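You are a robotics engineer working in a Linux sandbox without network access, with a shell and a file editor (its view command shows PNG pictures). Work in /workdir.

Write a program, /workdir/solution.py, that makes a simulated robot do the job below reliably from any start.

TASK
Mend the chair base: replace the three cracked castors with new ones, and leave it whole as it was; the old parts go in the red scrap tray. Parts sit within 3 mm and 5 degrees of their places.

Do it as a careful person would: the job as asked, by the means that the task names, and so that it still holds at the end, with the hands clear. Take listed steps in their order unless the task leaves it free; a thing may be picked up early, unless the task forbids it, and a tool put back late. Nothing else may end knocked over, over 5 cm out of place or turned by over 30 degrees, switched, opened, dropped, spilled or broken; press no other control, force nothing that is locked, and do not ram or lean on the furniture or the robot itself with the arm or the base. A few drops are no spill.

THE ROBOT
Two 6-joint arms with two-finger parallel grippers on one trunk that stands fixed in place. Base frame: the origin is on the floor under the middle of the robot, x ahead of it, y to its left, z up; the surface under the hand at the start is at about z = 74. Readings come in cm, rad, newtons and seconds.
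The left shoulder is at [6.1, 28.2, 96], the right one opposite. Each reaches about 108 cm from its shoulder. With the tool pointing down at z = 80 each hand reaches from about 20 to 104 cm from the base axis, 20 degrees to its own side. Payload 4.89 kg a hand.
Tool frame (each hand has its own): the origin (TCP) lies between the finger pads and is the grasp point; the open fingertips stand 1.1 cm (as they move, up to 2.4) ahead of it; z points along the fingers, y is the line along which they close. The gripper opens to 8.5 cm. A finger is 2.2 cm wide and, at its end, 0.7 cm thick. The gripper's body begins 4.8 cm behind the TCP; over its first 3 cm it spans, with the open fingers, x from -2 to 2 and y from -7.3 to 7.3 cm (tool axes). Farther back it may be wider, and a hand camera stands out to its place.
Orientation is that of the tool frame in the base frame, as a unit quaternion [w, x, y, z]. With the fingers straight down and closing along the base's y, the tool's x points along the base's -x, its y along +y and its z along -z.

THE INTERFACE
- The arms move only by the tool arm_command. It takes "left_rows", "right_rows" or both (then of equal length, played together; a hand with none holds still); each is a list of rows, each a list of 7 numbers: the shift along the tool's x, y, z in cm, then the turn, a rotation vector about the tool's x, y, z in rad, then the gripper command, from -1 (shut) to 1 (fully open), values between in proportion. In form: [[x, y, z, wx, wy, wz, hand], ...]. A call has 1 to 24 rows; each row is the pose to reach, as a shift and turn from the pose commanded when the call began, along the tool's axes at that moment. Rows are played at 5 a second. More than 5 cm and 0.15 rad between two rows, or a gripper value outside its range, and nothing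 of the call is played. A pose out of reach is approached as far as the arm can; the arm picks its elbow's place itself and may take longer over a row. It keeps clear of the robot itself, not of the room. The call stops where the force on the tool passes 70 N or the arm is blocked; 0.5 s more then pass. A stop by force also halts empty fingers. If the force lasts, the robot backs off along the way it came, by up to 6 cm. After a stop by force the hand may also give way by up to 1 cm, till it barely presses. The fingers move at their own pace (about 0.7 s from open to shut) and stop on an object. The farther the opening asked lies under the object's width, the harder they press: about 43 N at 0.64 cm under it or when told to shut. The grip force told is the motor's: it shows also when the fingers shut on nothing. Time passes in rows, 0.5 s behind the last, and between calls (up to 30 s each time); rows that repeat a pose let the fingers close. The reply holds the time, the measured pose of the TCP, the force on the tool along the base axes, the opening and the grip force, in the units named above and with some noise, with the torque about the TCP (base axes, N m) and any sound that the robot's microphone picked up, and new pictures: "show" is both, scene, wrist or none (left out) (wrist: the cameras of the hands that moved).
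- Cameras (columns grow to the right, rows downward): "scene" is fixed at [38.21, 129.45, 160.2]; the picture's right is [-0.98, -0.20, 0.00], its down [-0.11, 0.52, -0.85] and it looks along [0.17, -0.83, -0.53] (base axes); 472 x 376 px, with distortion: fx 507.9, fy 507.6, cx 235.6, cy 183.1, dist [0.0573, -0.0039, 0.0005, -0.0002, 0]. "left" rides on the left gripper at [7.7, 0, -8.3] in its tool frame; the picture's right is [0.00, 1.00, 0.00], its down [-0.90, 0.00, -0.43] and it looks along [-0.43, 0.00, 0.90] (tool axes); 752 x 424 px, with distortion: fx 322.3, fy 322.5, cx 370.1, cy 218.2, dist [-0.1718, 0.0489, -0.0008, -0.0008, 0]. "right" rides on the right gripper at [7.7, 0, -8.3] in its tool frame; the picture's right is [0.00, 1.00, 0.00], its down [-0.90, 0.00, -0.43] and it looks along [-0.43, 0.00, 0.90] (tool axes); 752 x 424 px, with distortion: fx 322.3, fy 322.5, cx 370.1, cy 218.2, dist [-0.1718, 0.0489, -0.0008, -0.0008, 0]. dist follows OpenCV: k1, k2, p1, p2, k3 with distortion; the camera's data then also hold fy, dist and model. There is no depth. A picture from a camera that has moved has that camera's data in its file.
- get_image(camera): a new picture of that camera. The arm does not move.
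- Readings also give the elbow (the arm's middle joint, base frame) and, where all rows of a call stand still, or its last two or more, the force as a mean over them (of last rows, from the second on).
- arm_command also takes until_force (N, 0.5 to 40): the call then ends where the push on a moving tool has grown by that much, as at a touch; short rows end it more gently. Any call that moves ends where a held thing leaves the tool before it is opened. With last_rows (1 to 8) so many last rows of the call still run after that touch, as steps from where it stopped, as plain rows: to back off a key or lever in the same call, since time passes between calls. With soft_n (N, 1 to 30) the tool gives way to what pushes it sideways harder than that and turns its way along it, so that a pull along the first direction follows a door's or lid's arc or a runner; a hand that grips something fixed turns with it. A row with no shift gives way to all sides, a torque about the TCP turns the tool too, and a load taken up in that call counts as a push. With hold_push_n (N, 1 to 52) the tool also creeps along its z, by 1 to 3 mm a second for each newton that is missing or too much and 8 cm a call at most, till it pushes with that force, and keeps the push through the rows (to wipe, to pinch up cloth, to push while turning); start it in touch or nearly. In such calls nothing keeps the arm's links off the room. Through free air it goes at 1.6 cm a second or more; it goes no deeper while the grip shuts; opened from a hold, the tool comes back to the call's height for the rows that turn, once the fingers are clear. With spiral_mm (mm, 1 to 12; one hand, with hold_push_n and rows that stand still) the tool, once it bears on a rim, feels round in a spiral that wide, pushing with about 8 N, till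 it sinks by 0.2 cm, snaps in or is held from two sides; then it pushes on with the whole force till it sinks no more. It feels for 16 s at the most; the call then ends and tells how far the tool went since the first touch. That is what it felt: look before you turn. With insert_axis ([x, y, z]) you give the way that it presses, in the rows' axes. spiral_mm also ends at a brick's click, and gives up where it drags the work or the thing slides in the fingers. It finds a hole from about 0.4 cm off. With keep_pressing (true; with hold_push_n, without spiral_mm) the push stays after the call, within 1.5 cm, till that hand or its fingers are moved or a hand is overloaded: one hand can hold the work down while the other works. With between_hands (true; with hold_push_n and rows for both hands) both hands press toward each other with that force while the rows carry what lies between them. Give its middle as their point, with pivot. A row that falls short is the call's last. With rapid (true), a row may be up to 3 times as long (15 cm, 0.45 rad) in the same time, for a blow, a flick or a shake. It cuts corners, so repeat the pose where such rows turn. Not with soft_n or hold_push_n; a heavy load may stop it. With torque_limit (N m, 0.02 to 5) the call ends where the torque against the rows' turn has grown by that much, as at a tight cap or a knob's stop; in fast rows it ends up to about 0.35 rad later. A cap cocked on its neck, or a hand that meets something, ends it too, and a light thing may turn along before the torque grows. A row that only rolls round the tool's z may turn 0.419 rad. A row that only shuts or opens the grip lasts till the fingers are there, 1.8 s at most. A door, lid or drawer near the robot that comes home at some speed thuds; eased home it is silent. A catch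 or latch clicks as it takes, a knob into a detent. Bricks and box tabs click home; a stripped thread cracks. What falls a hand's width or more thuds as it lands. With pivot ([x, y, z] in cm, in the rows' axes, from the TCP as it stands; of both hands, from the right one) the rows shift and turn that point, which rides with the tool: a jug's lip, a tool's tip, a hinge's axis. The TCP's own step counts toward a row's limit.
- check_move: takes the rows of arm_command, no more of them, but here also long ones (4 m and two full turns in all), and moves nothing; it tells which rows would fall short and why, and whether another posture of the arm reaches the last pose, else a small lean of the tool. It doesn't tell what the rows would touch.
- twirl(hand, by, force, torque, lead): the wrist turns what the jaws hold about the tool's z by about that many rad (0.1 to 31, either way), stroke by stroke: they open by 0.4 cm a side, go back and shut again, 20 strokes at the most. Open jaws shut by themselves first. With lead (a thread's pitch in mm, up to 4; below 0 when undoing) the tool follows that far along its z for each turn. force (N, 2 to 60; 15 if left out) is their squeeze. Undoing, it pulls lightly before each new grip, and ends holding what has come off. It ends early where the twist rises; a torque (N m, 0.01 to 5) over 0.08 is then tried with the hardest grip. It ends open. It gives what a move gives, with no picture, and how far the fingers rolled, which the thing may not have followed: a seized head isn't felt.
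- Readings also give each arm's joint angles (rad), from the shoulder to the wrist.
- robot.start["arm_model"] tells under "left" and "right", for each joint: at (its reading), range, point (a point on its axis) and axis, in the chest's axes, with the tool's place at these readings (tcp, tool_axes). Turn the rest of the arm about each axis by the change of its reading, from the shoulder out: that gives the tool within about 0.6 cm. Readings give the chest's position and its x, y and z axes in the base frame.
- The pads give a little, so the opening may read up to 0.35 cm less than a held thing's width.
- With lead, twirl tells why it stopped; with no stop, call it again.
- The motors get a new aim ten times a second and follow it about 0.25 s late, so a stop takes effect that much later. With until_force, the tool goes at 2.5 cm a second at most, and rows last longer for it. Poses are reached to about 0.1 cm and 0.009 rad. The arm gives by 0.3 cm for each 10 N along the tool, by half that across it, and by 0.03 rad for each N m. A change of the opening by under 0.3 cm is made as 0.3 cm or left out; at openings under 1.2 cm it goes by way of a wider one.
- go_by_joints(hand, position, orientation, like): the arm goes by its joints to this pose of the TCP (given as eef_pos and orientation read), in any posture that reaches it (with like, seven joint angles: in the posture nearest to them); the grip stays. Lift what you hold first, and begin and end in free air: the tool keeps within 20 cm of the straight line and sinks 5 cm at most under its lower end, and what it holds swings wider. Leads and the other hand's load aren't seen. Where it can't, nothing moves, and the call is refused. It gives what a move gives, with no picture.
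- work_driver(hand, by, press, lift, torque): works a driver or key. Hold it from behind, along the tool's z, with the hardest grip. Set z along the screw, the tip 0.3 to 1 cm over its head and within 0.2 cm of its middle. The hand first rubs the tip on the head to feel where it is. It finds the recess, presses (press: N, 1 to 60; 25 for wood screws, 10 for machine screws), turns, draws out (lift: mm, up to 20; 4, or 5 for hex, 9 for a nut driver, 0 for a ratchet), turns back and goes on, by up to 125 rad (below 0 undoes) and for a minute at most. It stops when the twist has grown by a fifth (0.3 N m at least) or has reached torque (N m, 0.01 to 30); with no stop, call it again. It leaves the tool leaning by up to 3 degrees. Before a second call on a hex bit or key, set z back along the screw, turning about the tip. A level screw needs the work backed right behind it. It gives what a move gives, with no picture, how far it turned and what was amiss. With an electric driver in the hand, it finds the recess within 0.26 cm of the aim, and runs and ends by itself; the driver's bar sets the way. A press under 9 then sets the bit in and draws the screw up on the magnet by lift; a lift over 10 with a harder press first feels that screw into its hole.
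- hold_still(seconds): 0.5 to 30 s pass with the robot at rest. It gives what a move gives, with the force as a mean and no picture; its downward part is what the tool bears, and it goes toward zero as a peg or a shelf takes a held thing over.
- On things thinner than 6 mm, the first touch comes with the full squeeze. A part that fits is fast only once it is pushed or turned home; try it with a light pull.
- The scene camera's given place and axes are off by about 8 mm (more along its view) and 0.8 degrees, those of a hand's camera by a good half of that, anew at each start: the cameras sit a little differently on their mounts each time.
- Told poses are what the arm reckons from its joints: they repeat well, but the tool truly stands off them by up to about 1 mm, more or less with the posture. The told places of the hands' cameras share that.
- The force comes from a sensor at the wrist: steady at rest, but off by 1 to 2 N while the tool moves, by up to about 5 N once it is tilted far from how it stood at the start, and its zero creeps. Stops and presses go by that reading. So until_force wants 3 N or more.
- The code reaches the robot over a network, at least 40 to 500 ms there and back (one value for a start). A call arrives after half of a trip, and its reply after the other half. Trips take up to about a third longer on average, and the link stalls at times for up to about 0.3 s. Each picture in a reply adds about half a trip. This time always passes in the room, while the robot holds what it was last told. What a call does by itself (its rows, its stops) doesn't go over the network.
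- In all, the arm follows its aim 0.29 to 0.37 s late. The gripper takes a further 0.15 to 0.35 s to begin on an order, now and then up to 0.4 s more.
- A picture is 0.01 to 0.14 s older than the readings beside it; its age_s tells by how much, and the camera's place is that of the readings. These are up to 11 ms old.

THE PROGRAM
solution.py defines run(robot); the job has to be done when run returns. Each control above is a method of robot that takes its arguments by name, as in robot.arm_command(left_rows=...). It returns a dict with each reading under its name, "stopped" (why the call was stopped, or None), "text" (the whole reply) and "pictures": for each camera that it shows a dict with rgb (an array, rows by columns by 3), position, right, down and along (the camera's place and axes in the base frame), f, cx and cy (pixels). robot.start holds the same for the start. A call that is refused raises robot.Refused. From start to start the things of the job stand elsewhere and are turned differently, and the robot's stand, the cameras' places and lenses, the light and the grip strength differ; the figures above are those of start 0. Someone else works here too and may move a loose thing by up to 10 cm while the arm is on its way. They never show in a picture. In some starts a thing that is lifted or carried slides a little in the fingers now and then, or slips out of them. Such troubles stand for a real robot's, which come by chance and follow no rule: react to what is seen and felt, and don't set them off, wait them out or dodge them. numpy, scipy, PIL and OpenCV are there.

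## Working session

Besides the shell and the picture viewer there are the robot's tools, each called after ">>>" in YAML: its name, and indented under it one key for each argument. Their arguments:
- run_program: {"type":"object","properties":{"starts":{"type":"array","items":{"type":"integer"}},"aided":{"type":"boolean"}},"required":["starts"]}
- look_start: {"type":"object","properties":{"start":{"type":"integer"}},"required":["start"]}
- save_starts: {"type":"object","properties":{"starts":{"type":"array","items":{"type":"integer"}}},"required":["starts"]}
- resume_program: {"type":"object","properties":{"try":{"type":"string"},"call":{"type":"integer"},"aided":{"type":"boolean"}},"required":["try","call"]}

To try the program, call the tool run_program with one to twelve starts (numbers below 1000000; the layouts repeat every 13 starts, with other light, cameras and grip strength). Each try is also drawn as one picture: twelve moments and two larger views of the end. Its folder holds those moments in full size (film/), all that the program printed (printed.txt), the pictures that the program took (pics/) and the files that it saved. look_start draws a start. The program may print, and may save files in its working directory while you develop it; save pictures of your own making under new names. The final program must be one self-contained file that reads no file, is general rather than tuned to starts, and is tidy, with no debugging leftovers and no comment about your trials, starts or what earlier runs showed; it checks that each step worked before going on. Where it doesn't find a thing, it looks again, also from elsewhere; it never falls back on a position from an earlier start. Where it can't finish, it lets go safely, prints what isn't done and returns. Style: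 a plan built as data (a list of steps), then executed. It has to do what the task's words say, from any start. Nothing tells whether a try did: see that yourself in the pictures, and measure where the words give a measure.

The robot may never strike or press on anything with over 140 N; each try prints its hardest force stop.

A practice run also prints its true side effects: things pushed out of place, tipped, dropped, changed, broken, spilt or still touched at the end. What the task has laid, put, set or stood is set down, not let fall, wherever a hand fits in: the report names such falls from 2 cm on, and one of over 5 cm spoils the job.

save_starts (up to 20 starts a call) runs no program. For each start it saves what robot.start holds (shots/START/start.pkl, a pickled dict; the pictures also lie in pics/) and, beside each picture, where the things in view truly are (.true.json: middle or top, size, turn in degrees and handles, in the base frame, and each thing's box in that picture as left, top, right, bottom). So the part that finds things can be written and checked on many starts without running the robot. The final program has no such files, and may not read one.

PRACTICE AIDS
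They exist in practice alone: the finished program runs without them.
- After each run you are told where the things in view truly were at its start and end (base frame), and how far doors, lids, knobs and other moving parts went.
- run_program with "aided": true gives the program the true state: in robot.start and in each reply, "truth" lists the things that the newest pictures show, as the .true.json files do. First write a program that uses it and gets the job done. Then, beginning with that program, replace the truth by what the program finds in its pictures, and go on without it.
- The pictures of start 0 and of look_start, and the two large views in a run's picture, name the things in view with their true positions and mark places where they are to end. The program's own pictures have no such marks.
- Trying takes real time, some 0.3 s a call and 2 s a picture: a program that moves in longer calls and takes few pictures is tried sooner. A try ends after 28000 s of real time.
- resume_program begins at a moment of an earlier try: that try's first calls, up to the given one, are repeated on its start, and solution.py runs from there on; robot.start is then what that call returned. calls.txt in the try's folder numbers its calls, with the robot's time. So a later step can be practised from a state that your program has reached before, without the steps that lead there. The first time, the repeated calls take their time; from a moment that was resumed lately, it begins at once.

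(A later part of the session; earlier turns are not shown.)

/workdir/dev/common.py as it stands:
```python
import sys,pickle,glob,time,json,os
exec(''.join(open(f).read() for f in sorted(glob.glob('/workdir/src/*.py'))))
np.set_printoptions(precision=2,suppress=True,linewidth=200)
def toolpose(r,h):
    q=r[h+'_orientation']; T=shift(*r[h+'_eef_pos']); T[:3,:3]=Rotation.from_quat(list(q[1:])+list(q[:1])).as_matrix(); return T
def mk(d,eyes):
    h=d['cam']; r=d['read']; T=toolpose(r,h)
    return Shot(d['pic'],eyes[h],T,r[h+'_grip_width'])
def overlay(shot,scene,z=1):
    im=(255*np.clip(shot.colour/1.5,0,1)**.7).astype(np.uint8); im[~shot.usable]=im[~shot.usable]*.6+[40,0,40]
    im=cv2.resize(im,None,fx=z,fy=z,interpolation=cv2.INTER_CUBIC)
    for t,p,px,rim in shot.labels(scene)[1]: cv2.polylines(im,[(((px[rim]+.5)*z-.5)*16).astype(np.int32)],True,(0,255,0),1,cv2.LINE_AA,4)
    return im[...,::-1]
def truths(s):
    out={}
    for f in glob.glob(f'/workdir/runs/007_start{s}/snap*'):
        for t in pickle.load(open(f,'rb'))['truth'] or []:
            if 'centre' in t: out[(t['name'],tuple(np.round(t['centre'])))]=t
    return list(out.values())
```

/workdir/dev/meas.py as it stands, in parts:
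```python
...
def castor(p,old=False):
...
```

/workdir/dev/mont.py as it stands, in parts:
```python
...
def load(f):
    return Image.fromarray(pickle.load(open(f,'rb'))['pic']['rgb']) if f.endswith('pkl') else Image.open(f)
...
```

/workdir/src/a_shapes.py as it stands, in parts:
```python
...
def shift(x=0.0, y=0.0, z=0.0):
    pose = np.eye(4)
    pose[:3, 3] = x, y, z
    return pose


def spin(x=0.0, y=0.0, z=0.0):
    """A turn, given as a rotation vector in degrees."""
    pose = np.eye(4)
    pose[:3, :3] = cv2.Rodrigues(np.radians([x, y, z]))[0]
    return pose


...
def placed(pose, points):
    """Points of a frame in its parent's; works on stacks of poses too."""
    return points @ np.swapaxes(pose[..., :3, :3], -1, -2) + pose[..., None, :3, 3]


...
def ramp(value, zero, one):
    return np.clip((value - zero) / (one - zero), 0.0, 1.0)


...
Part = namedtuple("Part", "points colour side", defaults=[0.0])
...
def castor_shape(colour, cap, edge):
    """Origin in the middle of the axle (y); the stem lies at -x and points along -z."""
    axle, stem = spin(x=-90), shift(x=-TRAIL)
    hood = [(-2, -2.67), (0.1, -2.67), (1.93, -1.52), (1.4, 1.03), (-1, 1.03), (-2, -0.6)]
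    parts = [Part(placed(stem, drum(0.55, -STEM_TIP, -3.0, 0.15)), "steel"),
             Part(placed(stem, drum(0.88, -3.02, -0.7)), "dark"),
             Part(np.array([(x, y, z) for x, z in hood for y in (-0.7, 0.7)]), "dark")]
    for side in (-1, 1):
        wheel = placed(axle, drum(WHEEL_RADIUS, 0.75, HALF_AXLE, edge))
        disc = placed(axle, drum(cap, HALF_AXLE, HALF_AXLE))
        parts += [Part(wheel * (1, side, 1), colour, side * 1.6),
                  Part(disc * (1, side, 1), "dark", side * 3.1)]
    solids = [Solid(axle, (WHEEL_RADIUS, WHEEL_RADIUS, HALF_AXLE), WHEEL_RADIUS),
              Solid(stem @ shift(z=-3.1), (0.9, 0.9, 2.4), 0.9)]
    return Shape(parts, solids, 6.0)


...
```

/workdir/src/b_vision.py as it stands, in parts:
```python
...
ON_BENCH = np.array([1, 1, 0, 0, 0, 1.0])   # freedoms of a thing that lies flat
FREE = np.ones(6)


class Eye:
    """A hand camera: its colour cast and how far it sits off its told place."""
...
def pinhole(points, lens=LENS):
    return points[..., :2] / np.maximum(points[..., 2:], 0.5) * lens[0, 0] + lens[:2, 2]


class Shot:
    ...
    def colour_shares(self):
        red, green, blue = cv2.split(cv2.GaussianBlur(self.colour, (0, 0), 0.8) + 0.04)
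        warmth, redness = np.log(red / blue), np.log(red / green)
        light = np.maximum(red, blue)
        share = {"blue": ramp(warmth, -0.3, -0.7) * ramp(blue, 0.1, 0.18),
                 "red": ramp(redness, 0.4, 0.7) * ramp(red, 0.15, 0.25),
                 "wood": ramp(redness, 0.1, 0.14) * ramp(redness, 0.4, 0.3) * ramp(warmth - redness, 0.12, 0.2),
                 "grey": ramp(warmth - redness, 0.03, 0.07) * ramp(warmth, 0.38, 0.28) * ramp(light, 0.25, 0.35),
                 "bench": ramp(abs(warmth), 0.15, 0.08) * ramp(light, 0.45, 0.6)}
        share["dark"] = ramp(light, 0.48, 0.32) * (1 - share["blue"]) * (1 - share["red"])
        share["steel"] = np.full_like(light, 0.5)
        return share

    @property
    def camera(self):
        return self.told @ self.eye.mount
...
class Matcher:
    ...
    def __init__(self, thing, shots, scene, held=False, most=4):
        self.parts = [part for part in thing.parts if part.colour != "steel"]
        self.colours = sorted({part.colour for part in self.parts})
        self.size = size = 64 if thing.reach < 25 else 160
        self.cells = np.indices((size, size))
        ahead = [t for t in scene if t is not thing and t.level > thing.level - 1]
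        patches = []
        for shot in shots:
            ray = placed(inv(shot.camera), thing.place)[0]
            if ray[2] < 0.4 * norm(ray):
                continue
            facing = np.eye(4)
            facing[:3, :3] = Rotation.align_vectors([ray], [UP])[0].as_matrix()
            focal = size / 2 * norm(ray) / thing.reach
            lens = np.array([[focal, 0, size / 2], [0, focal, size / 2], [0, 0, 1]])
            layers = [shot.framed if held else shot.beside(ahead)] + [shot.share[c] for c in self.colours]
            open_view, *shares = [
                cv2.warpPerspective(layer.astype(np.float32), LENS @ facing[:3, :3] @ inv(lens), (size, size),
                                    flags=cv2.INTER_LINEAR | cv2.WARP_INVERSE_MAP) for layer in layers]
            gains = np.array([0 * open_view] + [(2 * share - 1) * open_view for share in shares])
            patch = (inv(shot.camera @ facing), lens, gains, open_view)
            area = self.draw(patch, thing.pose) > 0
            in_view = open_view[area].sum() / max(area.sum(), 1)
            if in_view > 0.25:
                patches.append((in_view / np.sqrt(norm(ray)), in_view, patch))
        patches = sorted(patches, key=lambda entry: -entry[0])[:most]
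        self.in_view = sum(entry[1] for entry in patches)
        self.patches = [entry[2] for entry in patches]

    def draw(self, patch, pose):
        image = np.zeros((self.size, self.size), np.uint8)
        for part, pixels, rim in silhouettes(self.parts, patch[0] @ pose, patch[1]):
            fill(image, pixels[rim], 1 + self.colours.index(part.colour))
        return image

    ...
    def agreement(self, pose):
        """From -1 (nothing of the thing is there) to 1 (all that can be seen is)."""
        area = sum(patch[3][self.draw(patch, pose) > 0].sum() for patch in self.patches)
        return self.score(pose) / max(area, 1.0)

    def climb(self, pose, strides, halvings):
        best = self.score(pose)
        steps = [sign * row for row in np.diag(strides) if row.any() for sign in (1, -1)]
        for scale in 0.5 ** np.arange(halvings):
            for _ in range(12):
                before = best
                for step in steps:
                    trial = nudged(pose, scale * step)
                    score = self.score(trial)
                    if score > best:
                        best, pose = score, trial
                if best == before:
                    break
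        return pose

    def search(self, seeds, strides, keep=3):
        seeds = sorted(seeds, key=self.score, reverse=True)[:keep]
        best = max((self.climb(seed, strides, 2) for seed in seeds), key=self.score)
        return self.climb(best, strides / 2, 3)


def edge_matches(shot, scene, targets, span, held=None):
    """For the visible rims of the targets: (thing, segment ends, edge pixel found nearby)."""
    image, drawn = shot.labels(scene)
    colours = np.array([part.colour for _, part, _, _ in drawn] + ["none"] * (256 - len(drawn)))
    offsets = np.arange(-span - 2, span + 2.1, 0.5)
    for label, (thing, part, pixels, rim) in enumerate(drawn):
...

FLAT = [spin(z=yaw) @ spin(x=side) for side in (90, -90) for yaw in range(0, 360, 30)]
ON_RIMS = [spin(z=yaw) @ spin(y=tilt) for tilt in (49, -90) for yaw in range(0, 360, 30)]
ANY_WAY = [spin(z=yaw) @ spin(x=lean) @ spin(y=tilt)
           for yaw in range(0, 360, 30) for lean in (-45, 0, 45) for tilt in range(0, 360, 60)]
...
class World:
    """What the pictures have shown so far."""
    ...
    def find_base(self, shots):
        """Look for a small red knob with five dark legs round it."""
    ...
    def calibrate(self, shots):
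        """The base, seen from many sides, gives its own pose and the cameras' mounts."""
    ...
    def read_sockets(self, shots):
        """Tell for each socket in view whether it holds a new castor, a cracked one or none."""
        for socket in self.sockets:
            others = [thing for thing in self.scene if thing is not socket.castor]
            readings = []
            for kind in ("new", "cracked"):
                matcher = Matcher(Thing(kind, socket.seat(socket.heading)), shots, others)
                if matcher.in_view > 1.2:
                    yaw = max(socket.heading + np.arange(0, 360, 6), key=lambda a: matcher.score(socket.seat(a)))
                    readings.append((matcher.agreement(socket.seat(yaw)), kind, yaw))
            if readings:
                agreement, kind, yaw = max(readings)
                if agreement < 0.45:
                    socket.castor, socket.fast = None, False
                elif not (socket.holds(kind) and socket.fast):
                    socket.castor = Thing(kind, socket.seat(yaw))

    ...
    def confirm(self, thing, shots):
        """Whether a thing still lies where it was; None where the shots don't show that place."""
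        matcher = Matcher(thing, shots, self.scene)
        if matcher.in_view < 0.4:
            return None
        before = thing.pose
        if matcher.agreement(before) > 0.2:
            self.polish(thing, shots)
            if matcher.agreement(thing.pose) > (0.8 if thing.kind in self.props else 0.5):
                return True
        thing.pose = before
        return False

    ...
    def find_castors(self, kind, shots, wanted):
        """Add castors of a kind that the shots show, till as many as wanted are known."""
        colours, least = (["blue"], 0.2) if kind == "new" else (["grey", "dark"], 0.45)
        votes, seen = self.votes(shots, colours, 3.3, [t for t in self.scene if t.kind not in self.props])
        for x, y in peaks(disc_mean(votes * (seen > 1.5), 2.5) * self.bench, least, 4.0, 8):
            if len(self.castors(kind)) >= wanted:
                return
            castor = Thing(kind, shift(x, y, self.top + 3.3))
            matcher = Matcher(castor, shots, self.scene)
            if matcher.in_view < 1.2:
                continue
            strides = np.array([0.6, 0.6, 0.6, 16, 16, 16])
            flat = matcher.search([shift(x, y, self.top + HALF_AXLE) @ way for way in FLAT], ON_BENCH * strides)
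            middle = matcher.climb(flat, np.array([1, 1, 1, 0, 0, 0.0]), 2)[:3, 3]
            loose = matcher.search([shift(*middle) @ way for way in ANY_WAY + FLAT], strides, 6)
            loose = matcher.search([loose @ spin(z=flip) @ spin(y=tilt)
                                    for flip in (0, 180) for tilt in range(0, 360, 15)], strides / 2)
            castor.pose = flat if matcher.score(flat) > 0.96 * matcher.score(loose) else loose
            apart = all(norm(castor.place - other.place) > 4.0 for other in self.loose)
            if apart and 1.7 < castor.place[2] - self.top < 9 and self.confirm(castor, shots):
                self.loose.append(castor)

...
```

View /workdir/a.png

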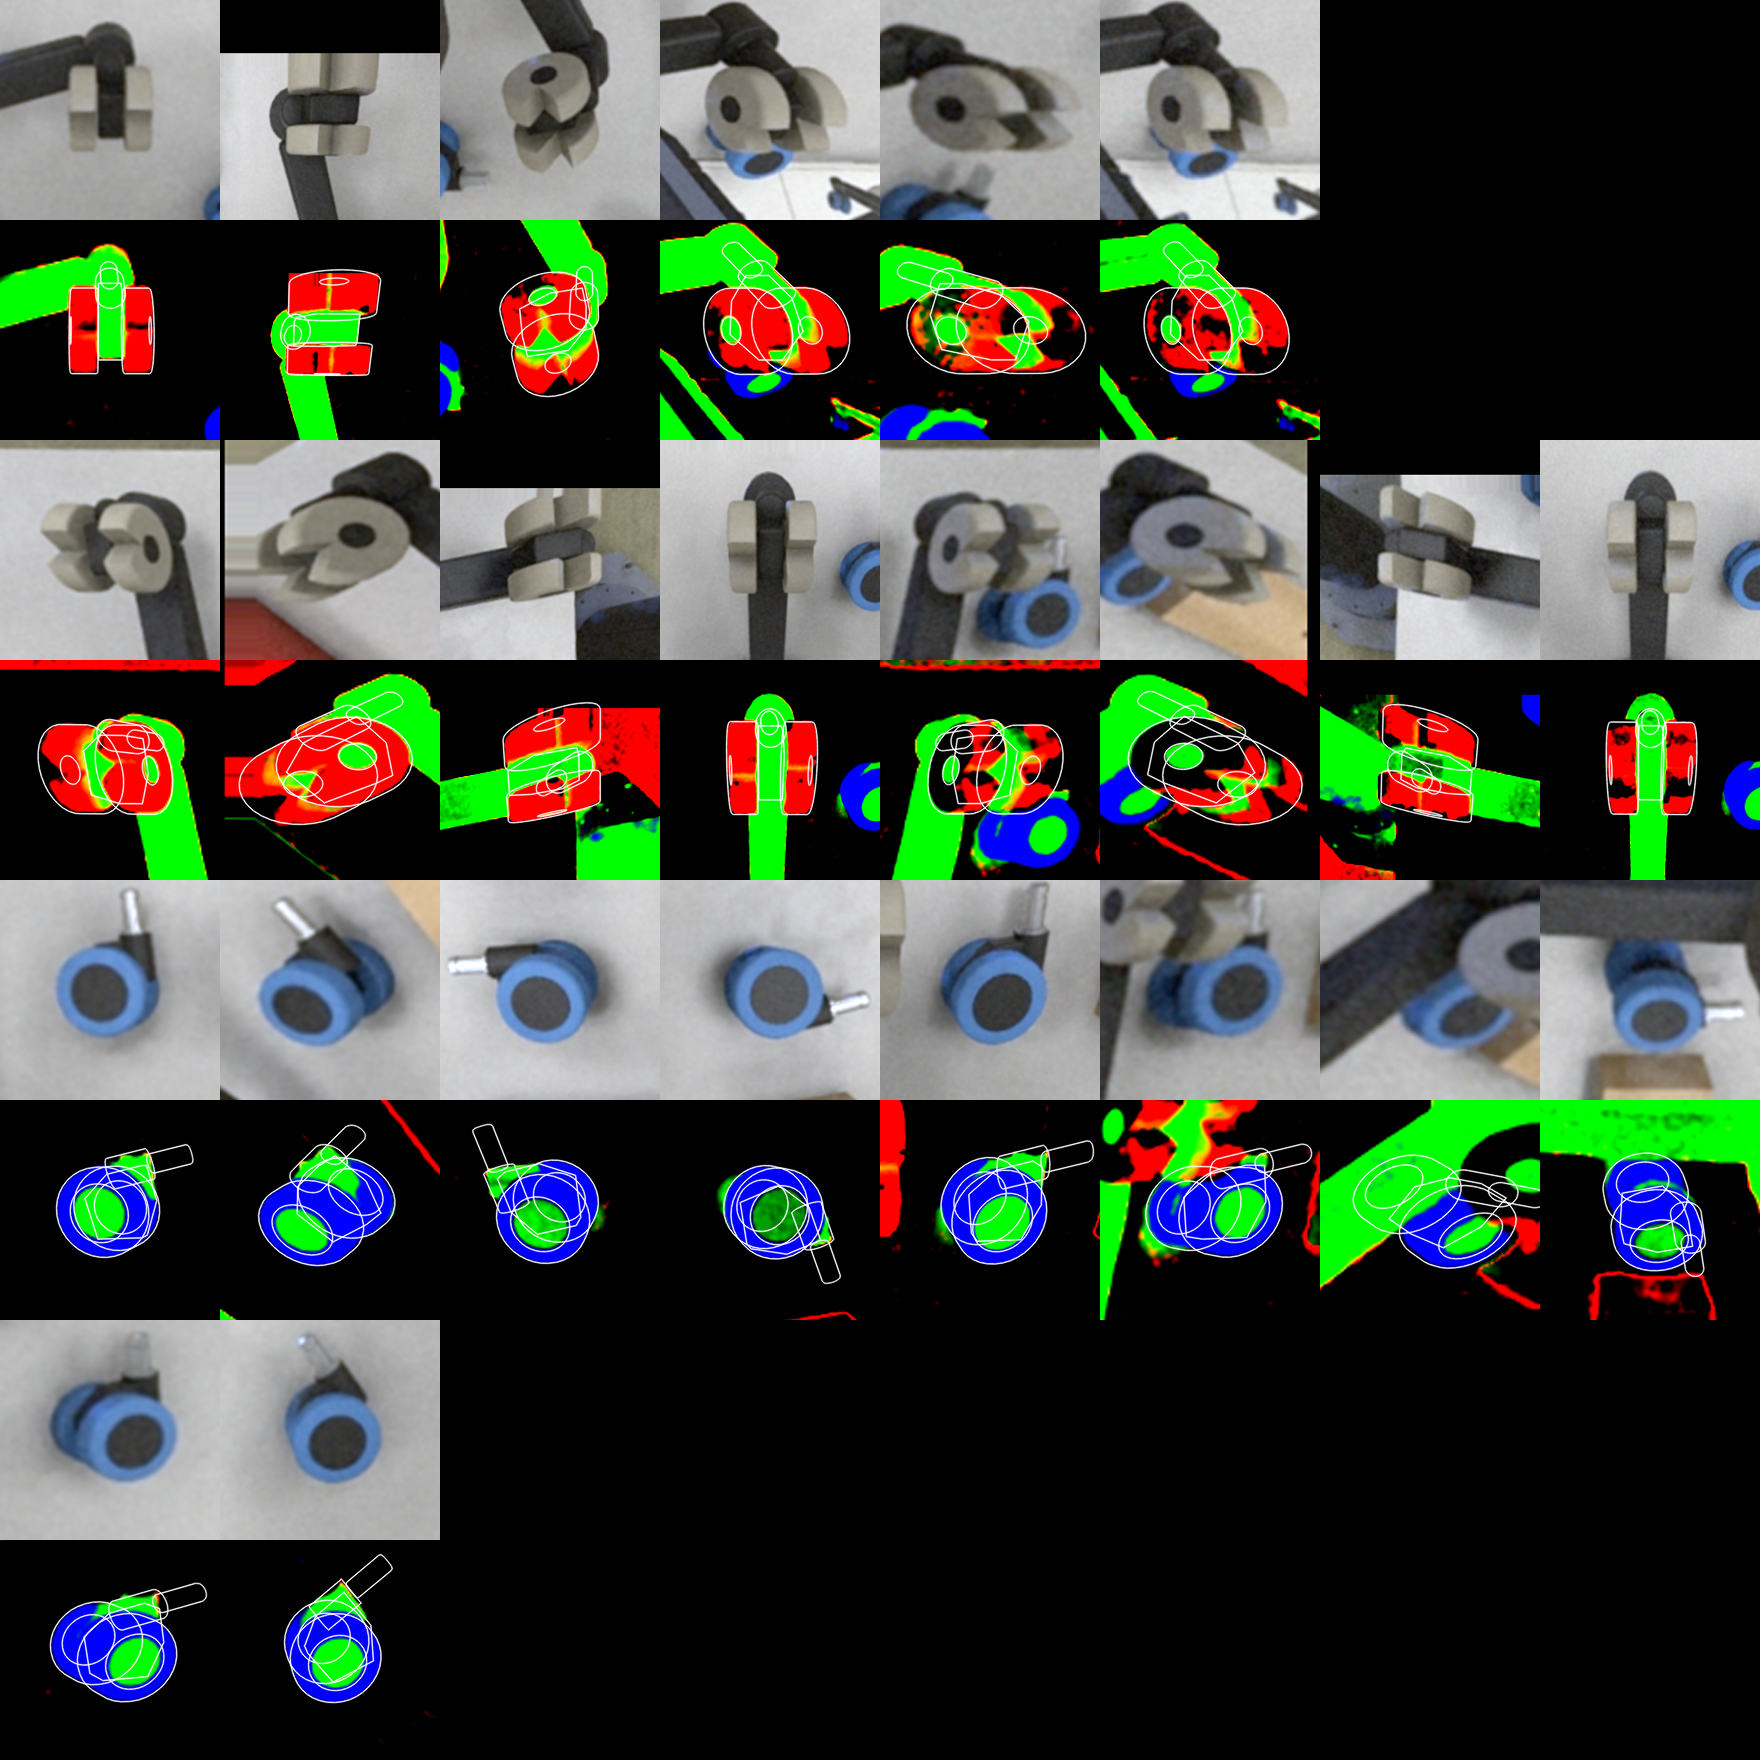

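```bash
cd /workdir && python3 - <<'E'
s=open('src/b_vision.py').read()
a=s.index('        share = {"blue"'); b=s.index('        return share')
s=s[:a]+'''        share = {"blue": ramp(warmth, -0.3, -0.7) * ramp(blue, 0.1, 0.18),
                 "red": ramp(redness, 0.4, 0.7) * ramp(red, 0.15, 0.25),
                 "wood": ramp(redness, 0.1, 0.14) * ramp(redness, 0.4, 0.3) * ramp(warmth - redness, 0.12, 0.2),
                 "bench": ramp(abs(warmth), 0.12, 0.06) * ramp(light, 0.5, 0.65)}
        share["dark"] = ramp(light, 0.54, 0.36) * (1 - share["blue"]) * (1 - share["red"])
        pale = ramp(abs(warmth), 0.38, 0.28) * ramp(light, 0.25, 0.4)
        share["grey"] = pale * (0.55 + 0.45 * ramp(warmth - redness, 0.03, 0.07))
        patch = np.ones((5, 5), np.uint8)
        glint = ramp(cv2.morphologyEx(green, cv2.MORPH_GRADIENT, patch), 0.06, 0.16)
        share["steel"] = 0.5 + 0.5 * glint * cv2.erode(pale * (1 - share["dark"]), patch, iterations=2)
'''+s[b:]
s=s.replace('''        self.parts = [part for part in thing.parts if part.colour != "steel"]
''','''        self.parts = thing.parts
''')
a=s.index('        area = sum(patch[3][self.draw'); b=s.index('    def climb(')
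s=s[:a]+'''        gain, area = np.zeros((2, len(self.colours)))
        for patch in self.patches:
            image = self.draw(patch, pose)
            image[cv2.morphologyEx(image, cv2.MORPH_GRADIENT, None) > 0] = 0
            for number, colour in enumerate(self.colours):
                inside = (image == number + 1) & (colour != "steel")
                gain[number] += patch[2][number + 1][inside].sum()
                area[number] += patch[3][inside].sum()
        large = area > 0.08 * area.sum()
        return min(gain[large] / area[large], default=-1.0)

'''+s[b:]
a=s.index('            strides = np.array([0.6, 0.6, 0.6, 16'); b=s.index('            apart = all(')
s=s[:a]+'''            flat = matcher.search([shift(x, y, self.top + HALF_AXLE) @ way for way in FLAT], ON_BENCH * STRIDES)
            castor.pose = matcher.stem_search(matcher.climb(flat, np.array([0.5, 0.5, 0.5, 0, 0, 0]), 3))
            if matcher.agreement(castor.pose) < 0.75:
                leaning = matcher.search([shift(*castor.place) @ way for way in ANY_WAY], STRIDES, 5)
                castor.pose = max(castor.pose, matcher.stem_search(leaning), key=matcher.score)
'''+s[b:]
s=s.replace('''        return self.climb(best, strides / 2, 3)
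''','''        return self.climb(best, strides / 2, 3)

    def stem_search(self, pose):
        """Of a castor's poses that leave its wheels where they are, the best."""
        ways = [max((pose @ spin(z=flip) @ spin(y=tilt) for tilt in range(0, 360, 10)), key=self.score)
                for flip in (0, 180)]
        return max((way @ spin(y=tilt) for way in ways for tilt in range(-8, 9, 2)), key=self.score)
''')
s=s.replace('FREE = np.ones(6)\n','STRIDES = np.array([0.6, 0.6, 0.6, 16, 16, 16])\n')
s=s.replace('if agreement < 0.45:','if agreement < 0.3:').replace("(0.8 if thing.kind in self.props else 0.5)","AGREEMENT[thing.kind]")
s=s.replace('''FLAT = [spin''','''AGREEMENT = {"base": 0.55, "tray": 0.85, "block": 0.75, "new": 0.6, "cracked": 0.3}
FLAT = [spin''',1)
open('src/b_vision.py','w').write(s)
E
OMP_NUM_THREADS=1 python3 dev/tv.py; python3 -c "
import cv2,numpy as np
cv2.imwrite('a.png',np.vstack([cv2.imread(f'/tmp/ov{s}.png') for s in (4,6,11)]))"
```

```text
== 1 True [ 0.67 -0.5   0.  ]
  base [ 0.1  -0.05 -0.03] 35.98 [('new', -0.1, 0.95), ('cracked', -0.1, 0.82), ('cracked', -0.1, 0.96), ('cracked', -0.1, 0.7), ('new', -0.1, 0.93)]
   leaflet [93.65 38.5  87.27] None 0.0
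   tray [ 57.94 -32.61  73.97] err [ 0.14 -0.31  0.02] BAD agree 0.97 3.2
   block [42.44 32.18 73.97] err [ 0.04 -0.12 -0.03]  agree 0.98 2.8
   new [73.6  19.39 76.35] err [-0.04 -0.1   0.05]  agree 0.74 4.0
   new [51.93 32.55 76.17] err [ 0.06 -0.05 -0.13]  agree 0.88 4.0
   new [43.05 27.57 79.1 ] err [ 0.04 -0.05 -0.22]  agree 0.97 4.0
   [ 1.08  5.    6.84 14.49]
== 2 True [ 0.17 -0.5   0.  ]
  base [ 0.13 -0.01  0.02] 35.95 [('new', -0.1, 0.89), ('cracked', -0.1, 0.48), ('cracked', -0.1, 0.89), ('cracked', -0.1, 0.37), ('new', -0.1, 0.93)]
   leaflet [93.65 35.   87.32] None 0.0
   tray [ 64.25 -36.72  74.02] err [ 0.25 -0.22  0.07] BAD agree 0.92 2.9
   block [45.86 25.   74.02] err [0.06 0.   0.02]  agree 0.99 3.8
   new [69.25  8.62 76.36] err [0.06 0.03 0.06]  agree 0.9 3.8
   new [51.65  1.35 76.34] err [0.02 0.05 0.04]  agree 0.92 4.0
   new [41.15  4.53 76.34] err [0.06 0.06 0.04]  agree 0.74 4.0
   [ 1.01  4.71  6.43 11.33]
== 3 True [-0.33  0.31  0.  ]
  base [ 0.03  0.   -0.03] 35.97 [('new', -0.3, 0.82), ('cracked', -0.3, 0.72), ('cracked', -0.3, 0.87), ('cracked', -0.3, 0.59), ('new', -0.3, 0.93)]
   leaflet [93.15 29.33 87.27] [ 0.35  0.13 -0.03] -1.0
   tray [ 57.05 -48.86  73.97] err [ 0.05 -0.36  0.02] BAD agree 1.0 3.3
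   block [50.74 19.99 73.97] err [-0.06 -0.01 -0.03]  agree 0.99 3.9
   new [77.88 23.07 76.3 ] err [ 1.06  1.04 -0.  ] BAD agree 0.68 3.6
   new [52.02 -0.43 76.31] err [-0.09  0.    0.01]  agree 0.83 4.0
   new [61.15 38.97 76.31] err [0.81 1.55 0.01] BAD agree 0.84 2.7
   [0.85 4.32 5.43 9.31]
== 4 True [-0.2  -0.19  0.  ]
  base [ 0.07  0.   -0.06] 36.13 [('new', -0.1, 0.93), ('cracked', -0.1, 0.44), ('cracked', -0.1, 0.88), ('cracked', -0.1, 0.66), ('new', -0.1, 0.9)]
   leaflet [88.65 49.   87.24] None 0.0
   tray [ 47.21 -28.83  73.94] err [ 0.21 -0.33 -0.01] BAD agree 1.0 3.3
   block [40.72 39.97 73.94] err [-0.08 -0.03 -0.06]  agree 0.99 3.9
   new [50.83 44.75 76.31] err [-0.08 -0.    0.01]  agree 0.84 4.0
   new [65.33 45.2  76.31] err [-0.13 -0.    0.01]  agree 0.84 3.9
   new [59.51 25.08 76.28] err [-0.12  0.04 -0.02]  agree 0.91 3.0
   [ 0.69  4.84  6.46 10.31]
== 5 True [ 0.11 -0.19  0.  ]
  base [0.16 0.03 0.02] 35.91 [('new', -0.0, 0.96), ('cracked', -0.0, 0.56), ('cracked', -0.0, 0.83), ('cracked', -0.0, 0.79), ('new', -0.0, 0.95)]
   leaflet [92.65 49.83 87.32] None -1.0
   tray [ 52.11 -28.79  74.02] err [ 0.11 -0.29  0.07] BAD agree 1.0 3.3
   block [45.9  40.02 74.02] err [0.1  0.02 0.02]  agree 0.99 3.9
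   new [55.67 51.88 76.34] err [0.08 0.12 0.04]  agree 0.86 4.0
   new [57.49 41.7  76.33] err [0.16 0.07 0.03]  agree 0.84 3.8
   new [43.87 58.9  76.16] err [ 0.12  0.09 -0.14]  agree 0.91 2.0
   [0.52 3.28 4.66 7.92]
== 6 True [0.49 0.19 0.  ]
  base [ 0.15 -0.04  0.01] 36.18 [('new', -0.1, 0.95), ('cracked', -0.1, 0.71), ('cracked', -0.1, 0.92), ('cracked', -0.1, 0.63), ('new', -0.1, 0.96)]
   leaflet [92.64 49.66 87.31] None -2.0
   tray [ 52.26 -28.88  74.01] err [ 0.26 -0.38  0.06] BAD agree 1.0 3.3
   new [39.65 33.59 76.33] err [-0.   -0.1   0.03]  agree 0.84 4.0
   new [38.78 18.71 76.34] err [ 0.09 -0.05  0.04]  agree 0.67 3.7
   new [65.13 23.76 76.33] err [0.02 0.01 0.03]  agree 0.92 3.2
   [ 0.79  4.47  6.04 11.57]
== 7 False False
  base [ 0.12  0.09 -0.09] 36.02 [('new', 0.1, 0.97), ('cracked', 0.1, 0.79), ('cracked', 0.1, 0.94), ('cracked', 0.1, 0.78), ('new', 0.1, 0.95)]
   leaflet [102.14  39.34  87.21] None 2.0
   tray [ 62.12 -38.76  73.91] err [ 0.12 -0.26 -0.04] BAD agree 1.0 3.3
   new [77.71 15.07 76.24] err [ 0.69  1.74 -0.06] BAD agree 0.9 3.9
   new [60.34  5.02 76.25] err [ 0.06  0.1  -0.05]  agree 0.87 3.8
   new [50.39 50.62 76.34] err [-0.    0.08  0.04]  agree 0.88 2.0
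   [ 1.85  5.92  7.56 11.76]
== 8 True [ 0.49 -0.31  0.  ]
  base [ 0.02  0.06 -0.01] 36.12 [('new', -0.1, 0.91), ('cracked', -0.1, 0.74), ('cracked', -0.1, 0.95), ('cracked', -0.1, 0.57), ('new', -0.1, 0.94)]
   leaflet [98.15 39.   87.29] None 0.0
   tray [ 73.06 -30.7   73.99] err [ 0.16 -0.1   0.04]  agree 0.95 2.9
   block [50.7  30.   73.99] err [-0.1   0.   -0.01]  agree 0.99 3.9
   new [76.8  17.2  76.37] err [-0.2   0.03  0.07]  agree 0.69 4.0
   new [73.32 33.81 76.36] err [-0.12  0.1   0.06]  agree 0.78 3.8
   [ 0.78  4.67  6.27 19.95]
== 9 True [ 0.17 -1.    0.  ]
  base [0.06 0.02 0.  ] 36.07 [('new', 0.0, 0.93), ('cracked', 0.0, 0.83), ('cracked', 0.0, 0.83), ('cracked', 0.0, 0.73), ('new', 0.0, 0.93)]
   leaflet [80.15 36.   87.3 ] [0.15 1.2  0.  ] 0.0
   tray [ 47.16 -43.86  74.  ] err [ 0.16 -0.36  0.05] BAD agree 1.0 3.3
   block [40.69 25.01 74.  ] err [-0.11  0.01  0.  ]  agree 1.0 3.9
   new [50.72 29.03 76.34] err [-0.11  0.09  0.04]  agree 0.74 4.0
   new [46.   44.57 76.31] err [-0.13 -0.04  0.01]  agree 0.76 2.0
   new [44.92  6.07 76.34] err [-0.07 -0.07  0.04]  agree 0.63 4.0
   [ 0.82  4.71  6.39 12.6 ]
== 10 True [ 0.49 -0.12  0.  ]
  base [ 0.08  0.01 -0.05] 36.04 [('new', -0.1, 0.94), ('cracked', -0.1, 0.72), ('cracked', -0.1, 0.94), ('cracked', -0.1, 0.62), ('new', -0.1, 0.96)]
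   leaflet [103.65  44.    87.25] None 0.0
   tray [ 62.1  -33.81  73.95] err [ 0.1  -0.31  0.  ] BAD agree 1.0 3.3
   new [85.77 33.54 76.33] err [-0.05 -0.01  0.03]  agree 0.73 3.8
   new [61.76 42.89 76.31] err [-0.06  0.04  0.01]  agree 0.84 4.0
   new [75.77 20.27 76.3 ] err [-0.03  0.05  0.  ]  agree 0.9 3.6
   [ 0.76  4.4   5.98 11.23]
== 11 True [-0.2   0.12  0.  ]
  base [ 0.14 -0.03 -0.09] 36.01 [('new', -0.2, 0.84), ('cracked', -0.2, 0.68), ('cracked', -0.2, 0.94), ('cracked', -0.2, 0.55), ('new', -0.2, 0.92)]
   leaflet [93.64 44.16 87.21] None -2.0
   tray [ 64.87 -22.31  73.91] err [ 0.37 -0.11 -0.04] BAD agree 0.99 2.9
   block [45.8  34.99 73.91] err [-0.   -0.01 -0.09]  agree 0.99 3.8
   new [58.57 37.7  76.29] err [-0.01 -0.06 -0.01]  agree 0.61 4.0
   new [64.47 18.47 76.25] err [ 0.03 -0.02 -0.05]  agree 0.87 2.8
   [ 0.83  4.91  6.42 16.  ]
== 12 True [-0.01 -0.5   0.  ]
  base [0.11 0.06 0.02] 36.01 [('new', -0.0, 0.95), ('cracked', -0.0, 0.78), ('cracked', -0.0, 0.93), ('cracked', -0.0, 0.68), ('new', -0.0, 0.95)]
   leaflet [93.65 40.   87.32] None 0.0
   tray [ 52.11 -38.71  74.02] err [ 0.11 -0.21  0.07] BAD agree 1.0 3.2
   block [45.82 30.03 74.02] err [0.02 0.03 0.02]  agree 0.99 3.9
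   new [60.03 42.84 76.39] err [0.02 0.01 0.09]  agree 0.77 4.0
   new [57.14 29.83 76.38] err [0.02 0.04 0.08]  agree 0.8 4.0
   new [51.17  5.11 76.35] err [-0.    0.09  0.05]  agree 0.83 3.9
   [ 0.76  4.53  6.06 10.37]
```

View /workdir/a.png

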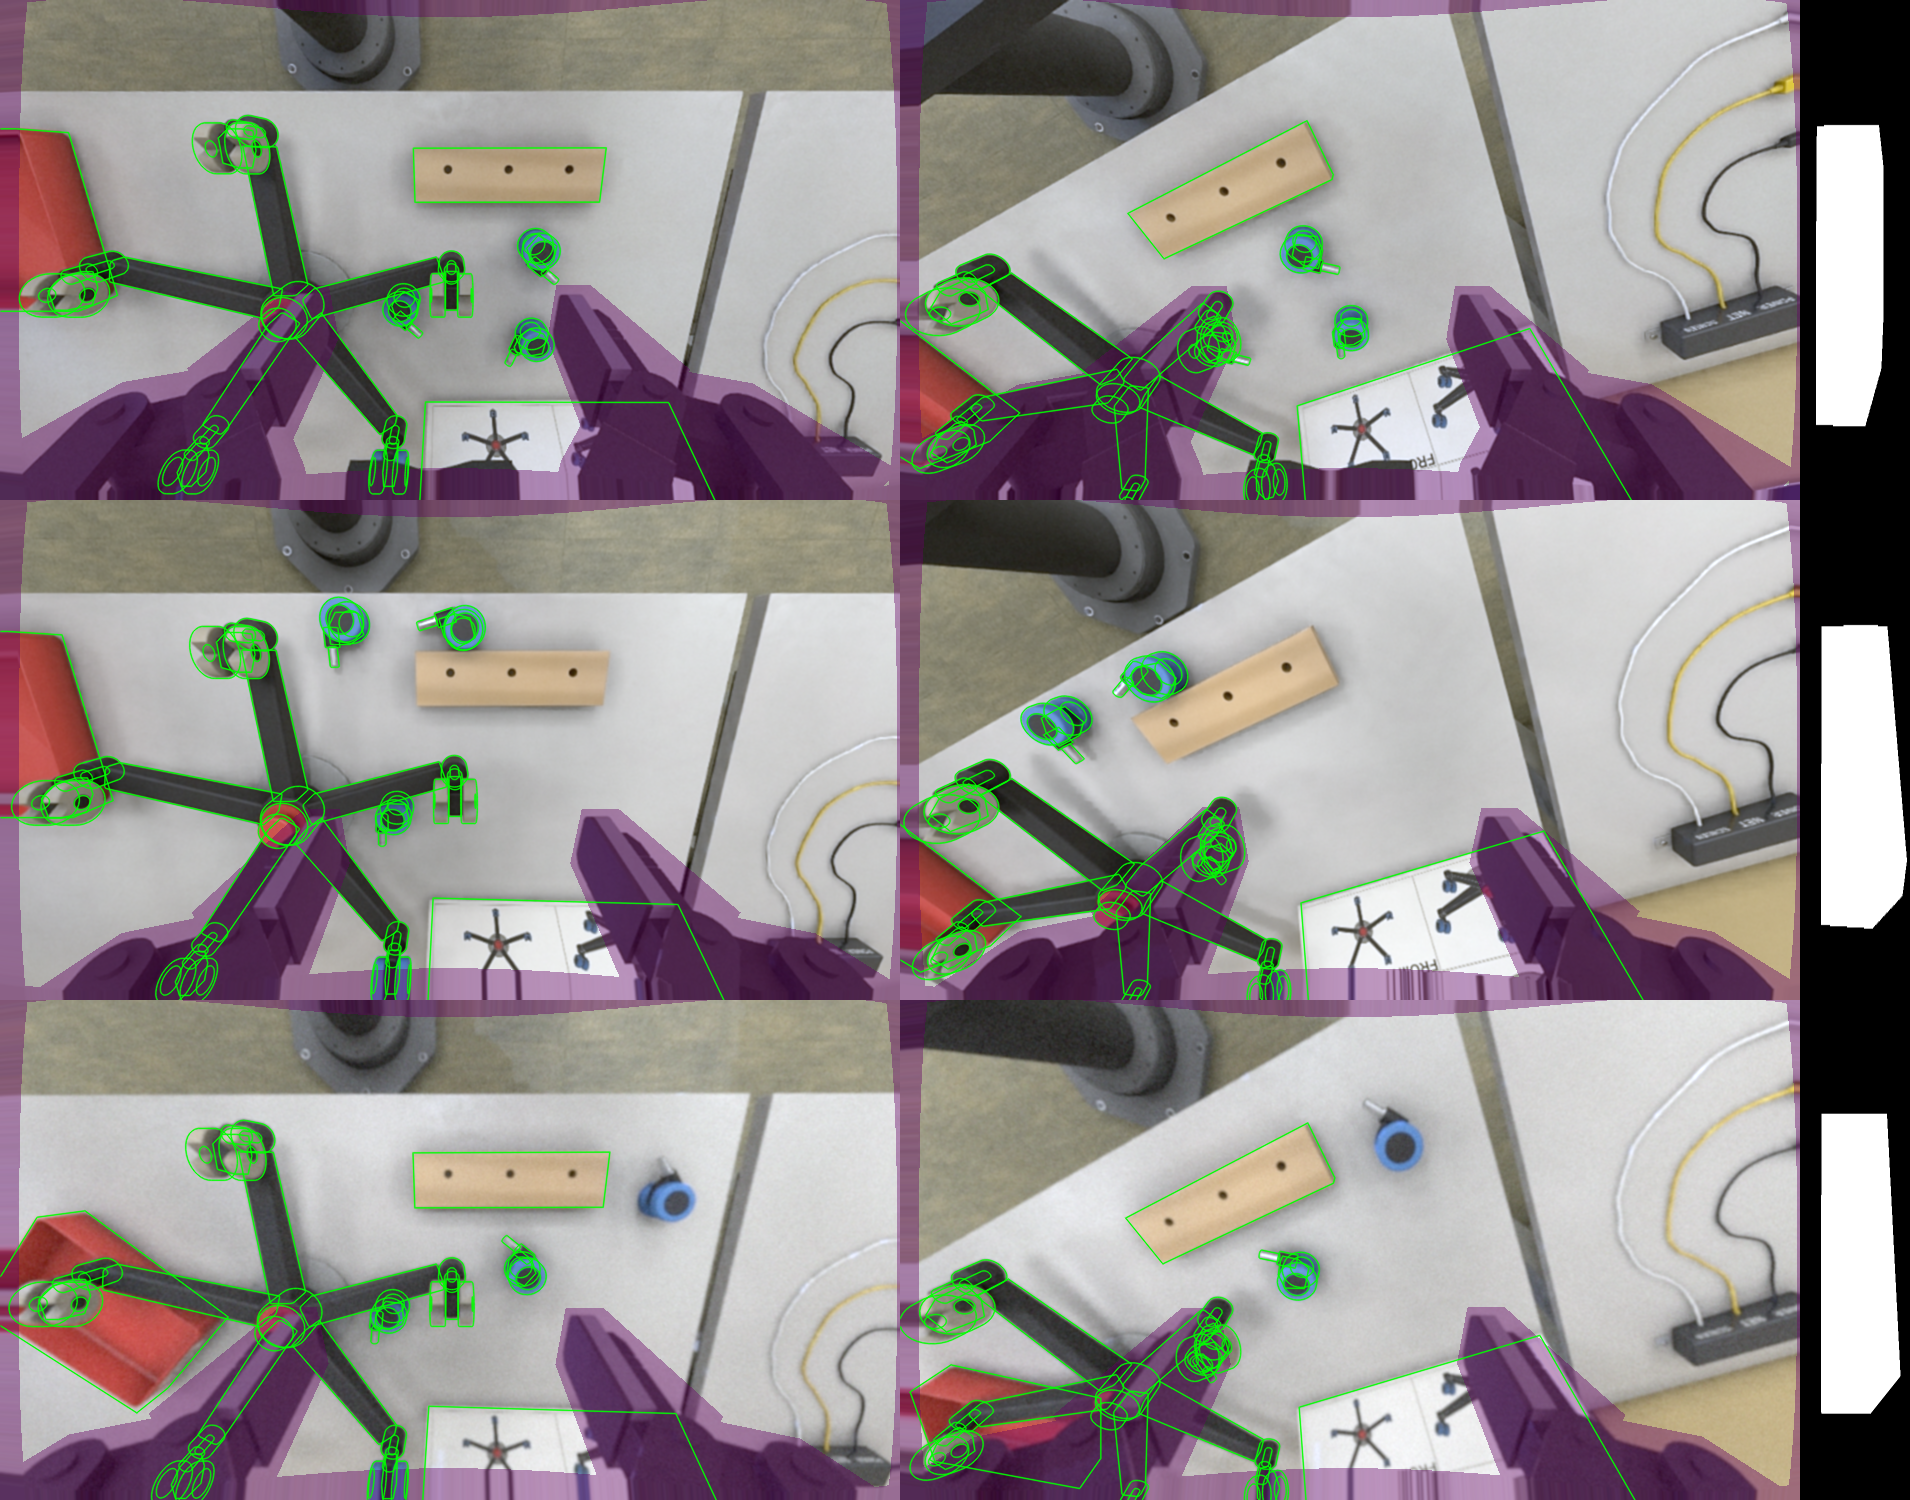

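```bash
cd /workdir && python3 - <<'E'
s=open('src/b_vision.py').read()
a=s.index('        patch = np.ones((5, 5), np.uint8)\n        glint'); b=s.index('        return share')
s=s[:a]+'''        share["cap"] = ramp(light, 0.8, 0.55) * (1 - share["blue"]) * (1 - share["red"])
        patch = np.ones((5, 5), np.uint8)
        relief = cv2.morphologyEx(red + green + blue, cv2.MORPH_GRADIENT, patch)
        glint = ramp(relief / np.percentile(relief[self.framed], 50), 1.3, 3.0)
        share["steel"] = 0.5 + (glint - 0.5) * cv2.erode(pale * ramp(light, 0.3, 0.4), patch, iterations=2)
'''+s[b:]
open('src/b_vision.py','w').write(s)
s=open('src/a_shapes.py').read()
s=s.replace('Part(disc * (1, side, 1), "dark", side * 3.1)','Part(disc * (1, side, 1), "cap", side * 3.1)')
open('src/a_shapes.py','w').write(s)
E
cat > dev/t1.py <<'E'
exec(open('/workdir/dev/common.py').read())
ims=[]
for s in (6,11,7):
    st=pickle.load(open(f'shots/{s}/start.pkl','rb')); eyes={h:Eye(st['pictures'][h]) for h in('left','right')}
    ds=[pickle.load(open(f,'rb')) for f in sorted(glob.glob(f'runs/007_start{s}/snap*'))]
    shots=[mk(d,eyes) for d in ds]
    r,g,b=shots[1].colour[395:405,790:830].mean((0,1))+.04; print('ochre',np.log(r/b),np.log(r/g),r)
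    w=World(); w.find_base(shots[:1]); w.calibrate(shots)
    t=[t for t in truths(s) if t['name']=='red scrap tray'][0]; T=shift(*t['centre'][:2],74)@spin(z=t['yaw'])
    row=[]
    for sh in (shots[5],shots[9]):
        im=overlay(sh,[],2).copy()
        for z in(0,5.5):
            P=placed(inv(sh.camera)@T,np.array([(9,12,z),(9,-12,z),(-9,-12,z),(-9,12,z)])); cv2.polylines(im,[((pinhole(P)*2+.5)*16).astype(np.int32)],True,(0,255,0),1,cv2.LINE_AA,4)
        row.append(im[100:750,:950])
    ims.append(np.hstack(row))
cv2.imwrite('a.png',np.vstack(ims[:2]))
E
python3 dev/t1.py
```

```text
ochre 0.51332414 0.12724489 0.9855125
ochre 0.49185356 0.12643465 1.0106448
ochre 0.4913897 0.12507877 0.8990958
```

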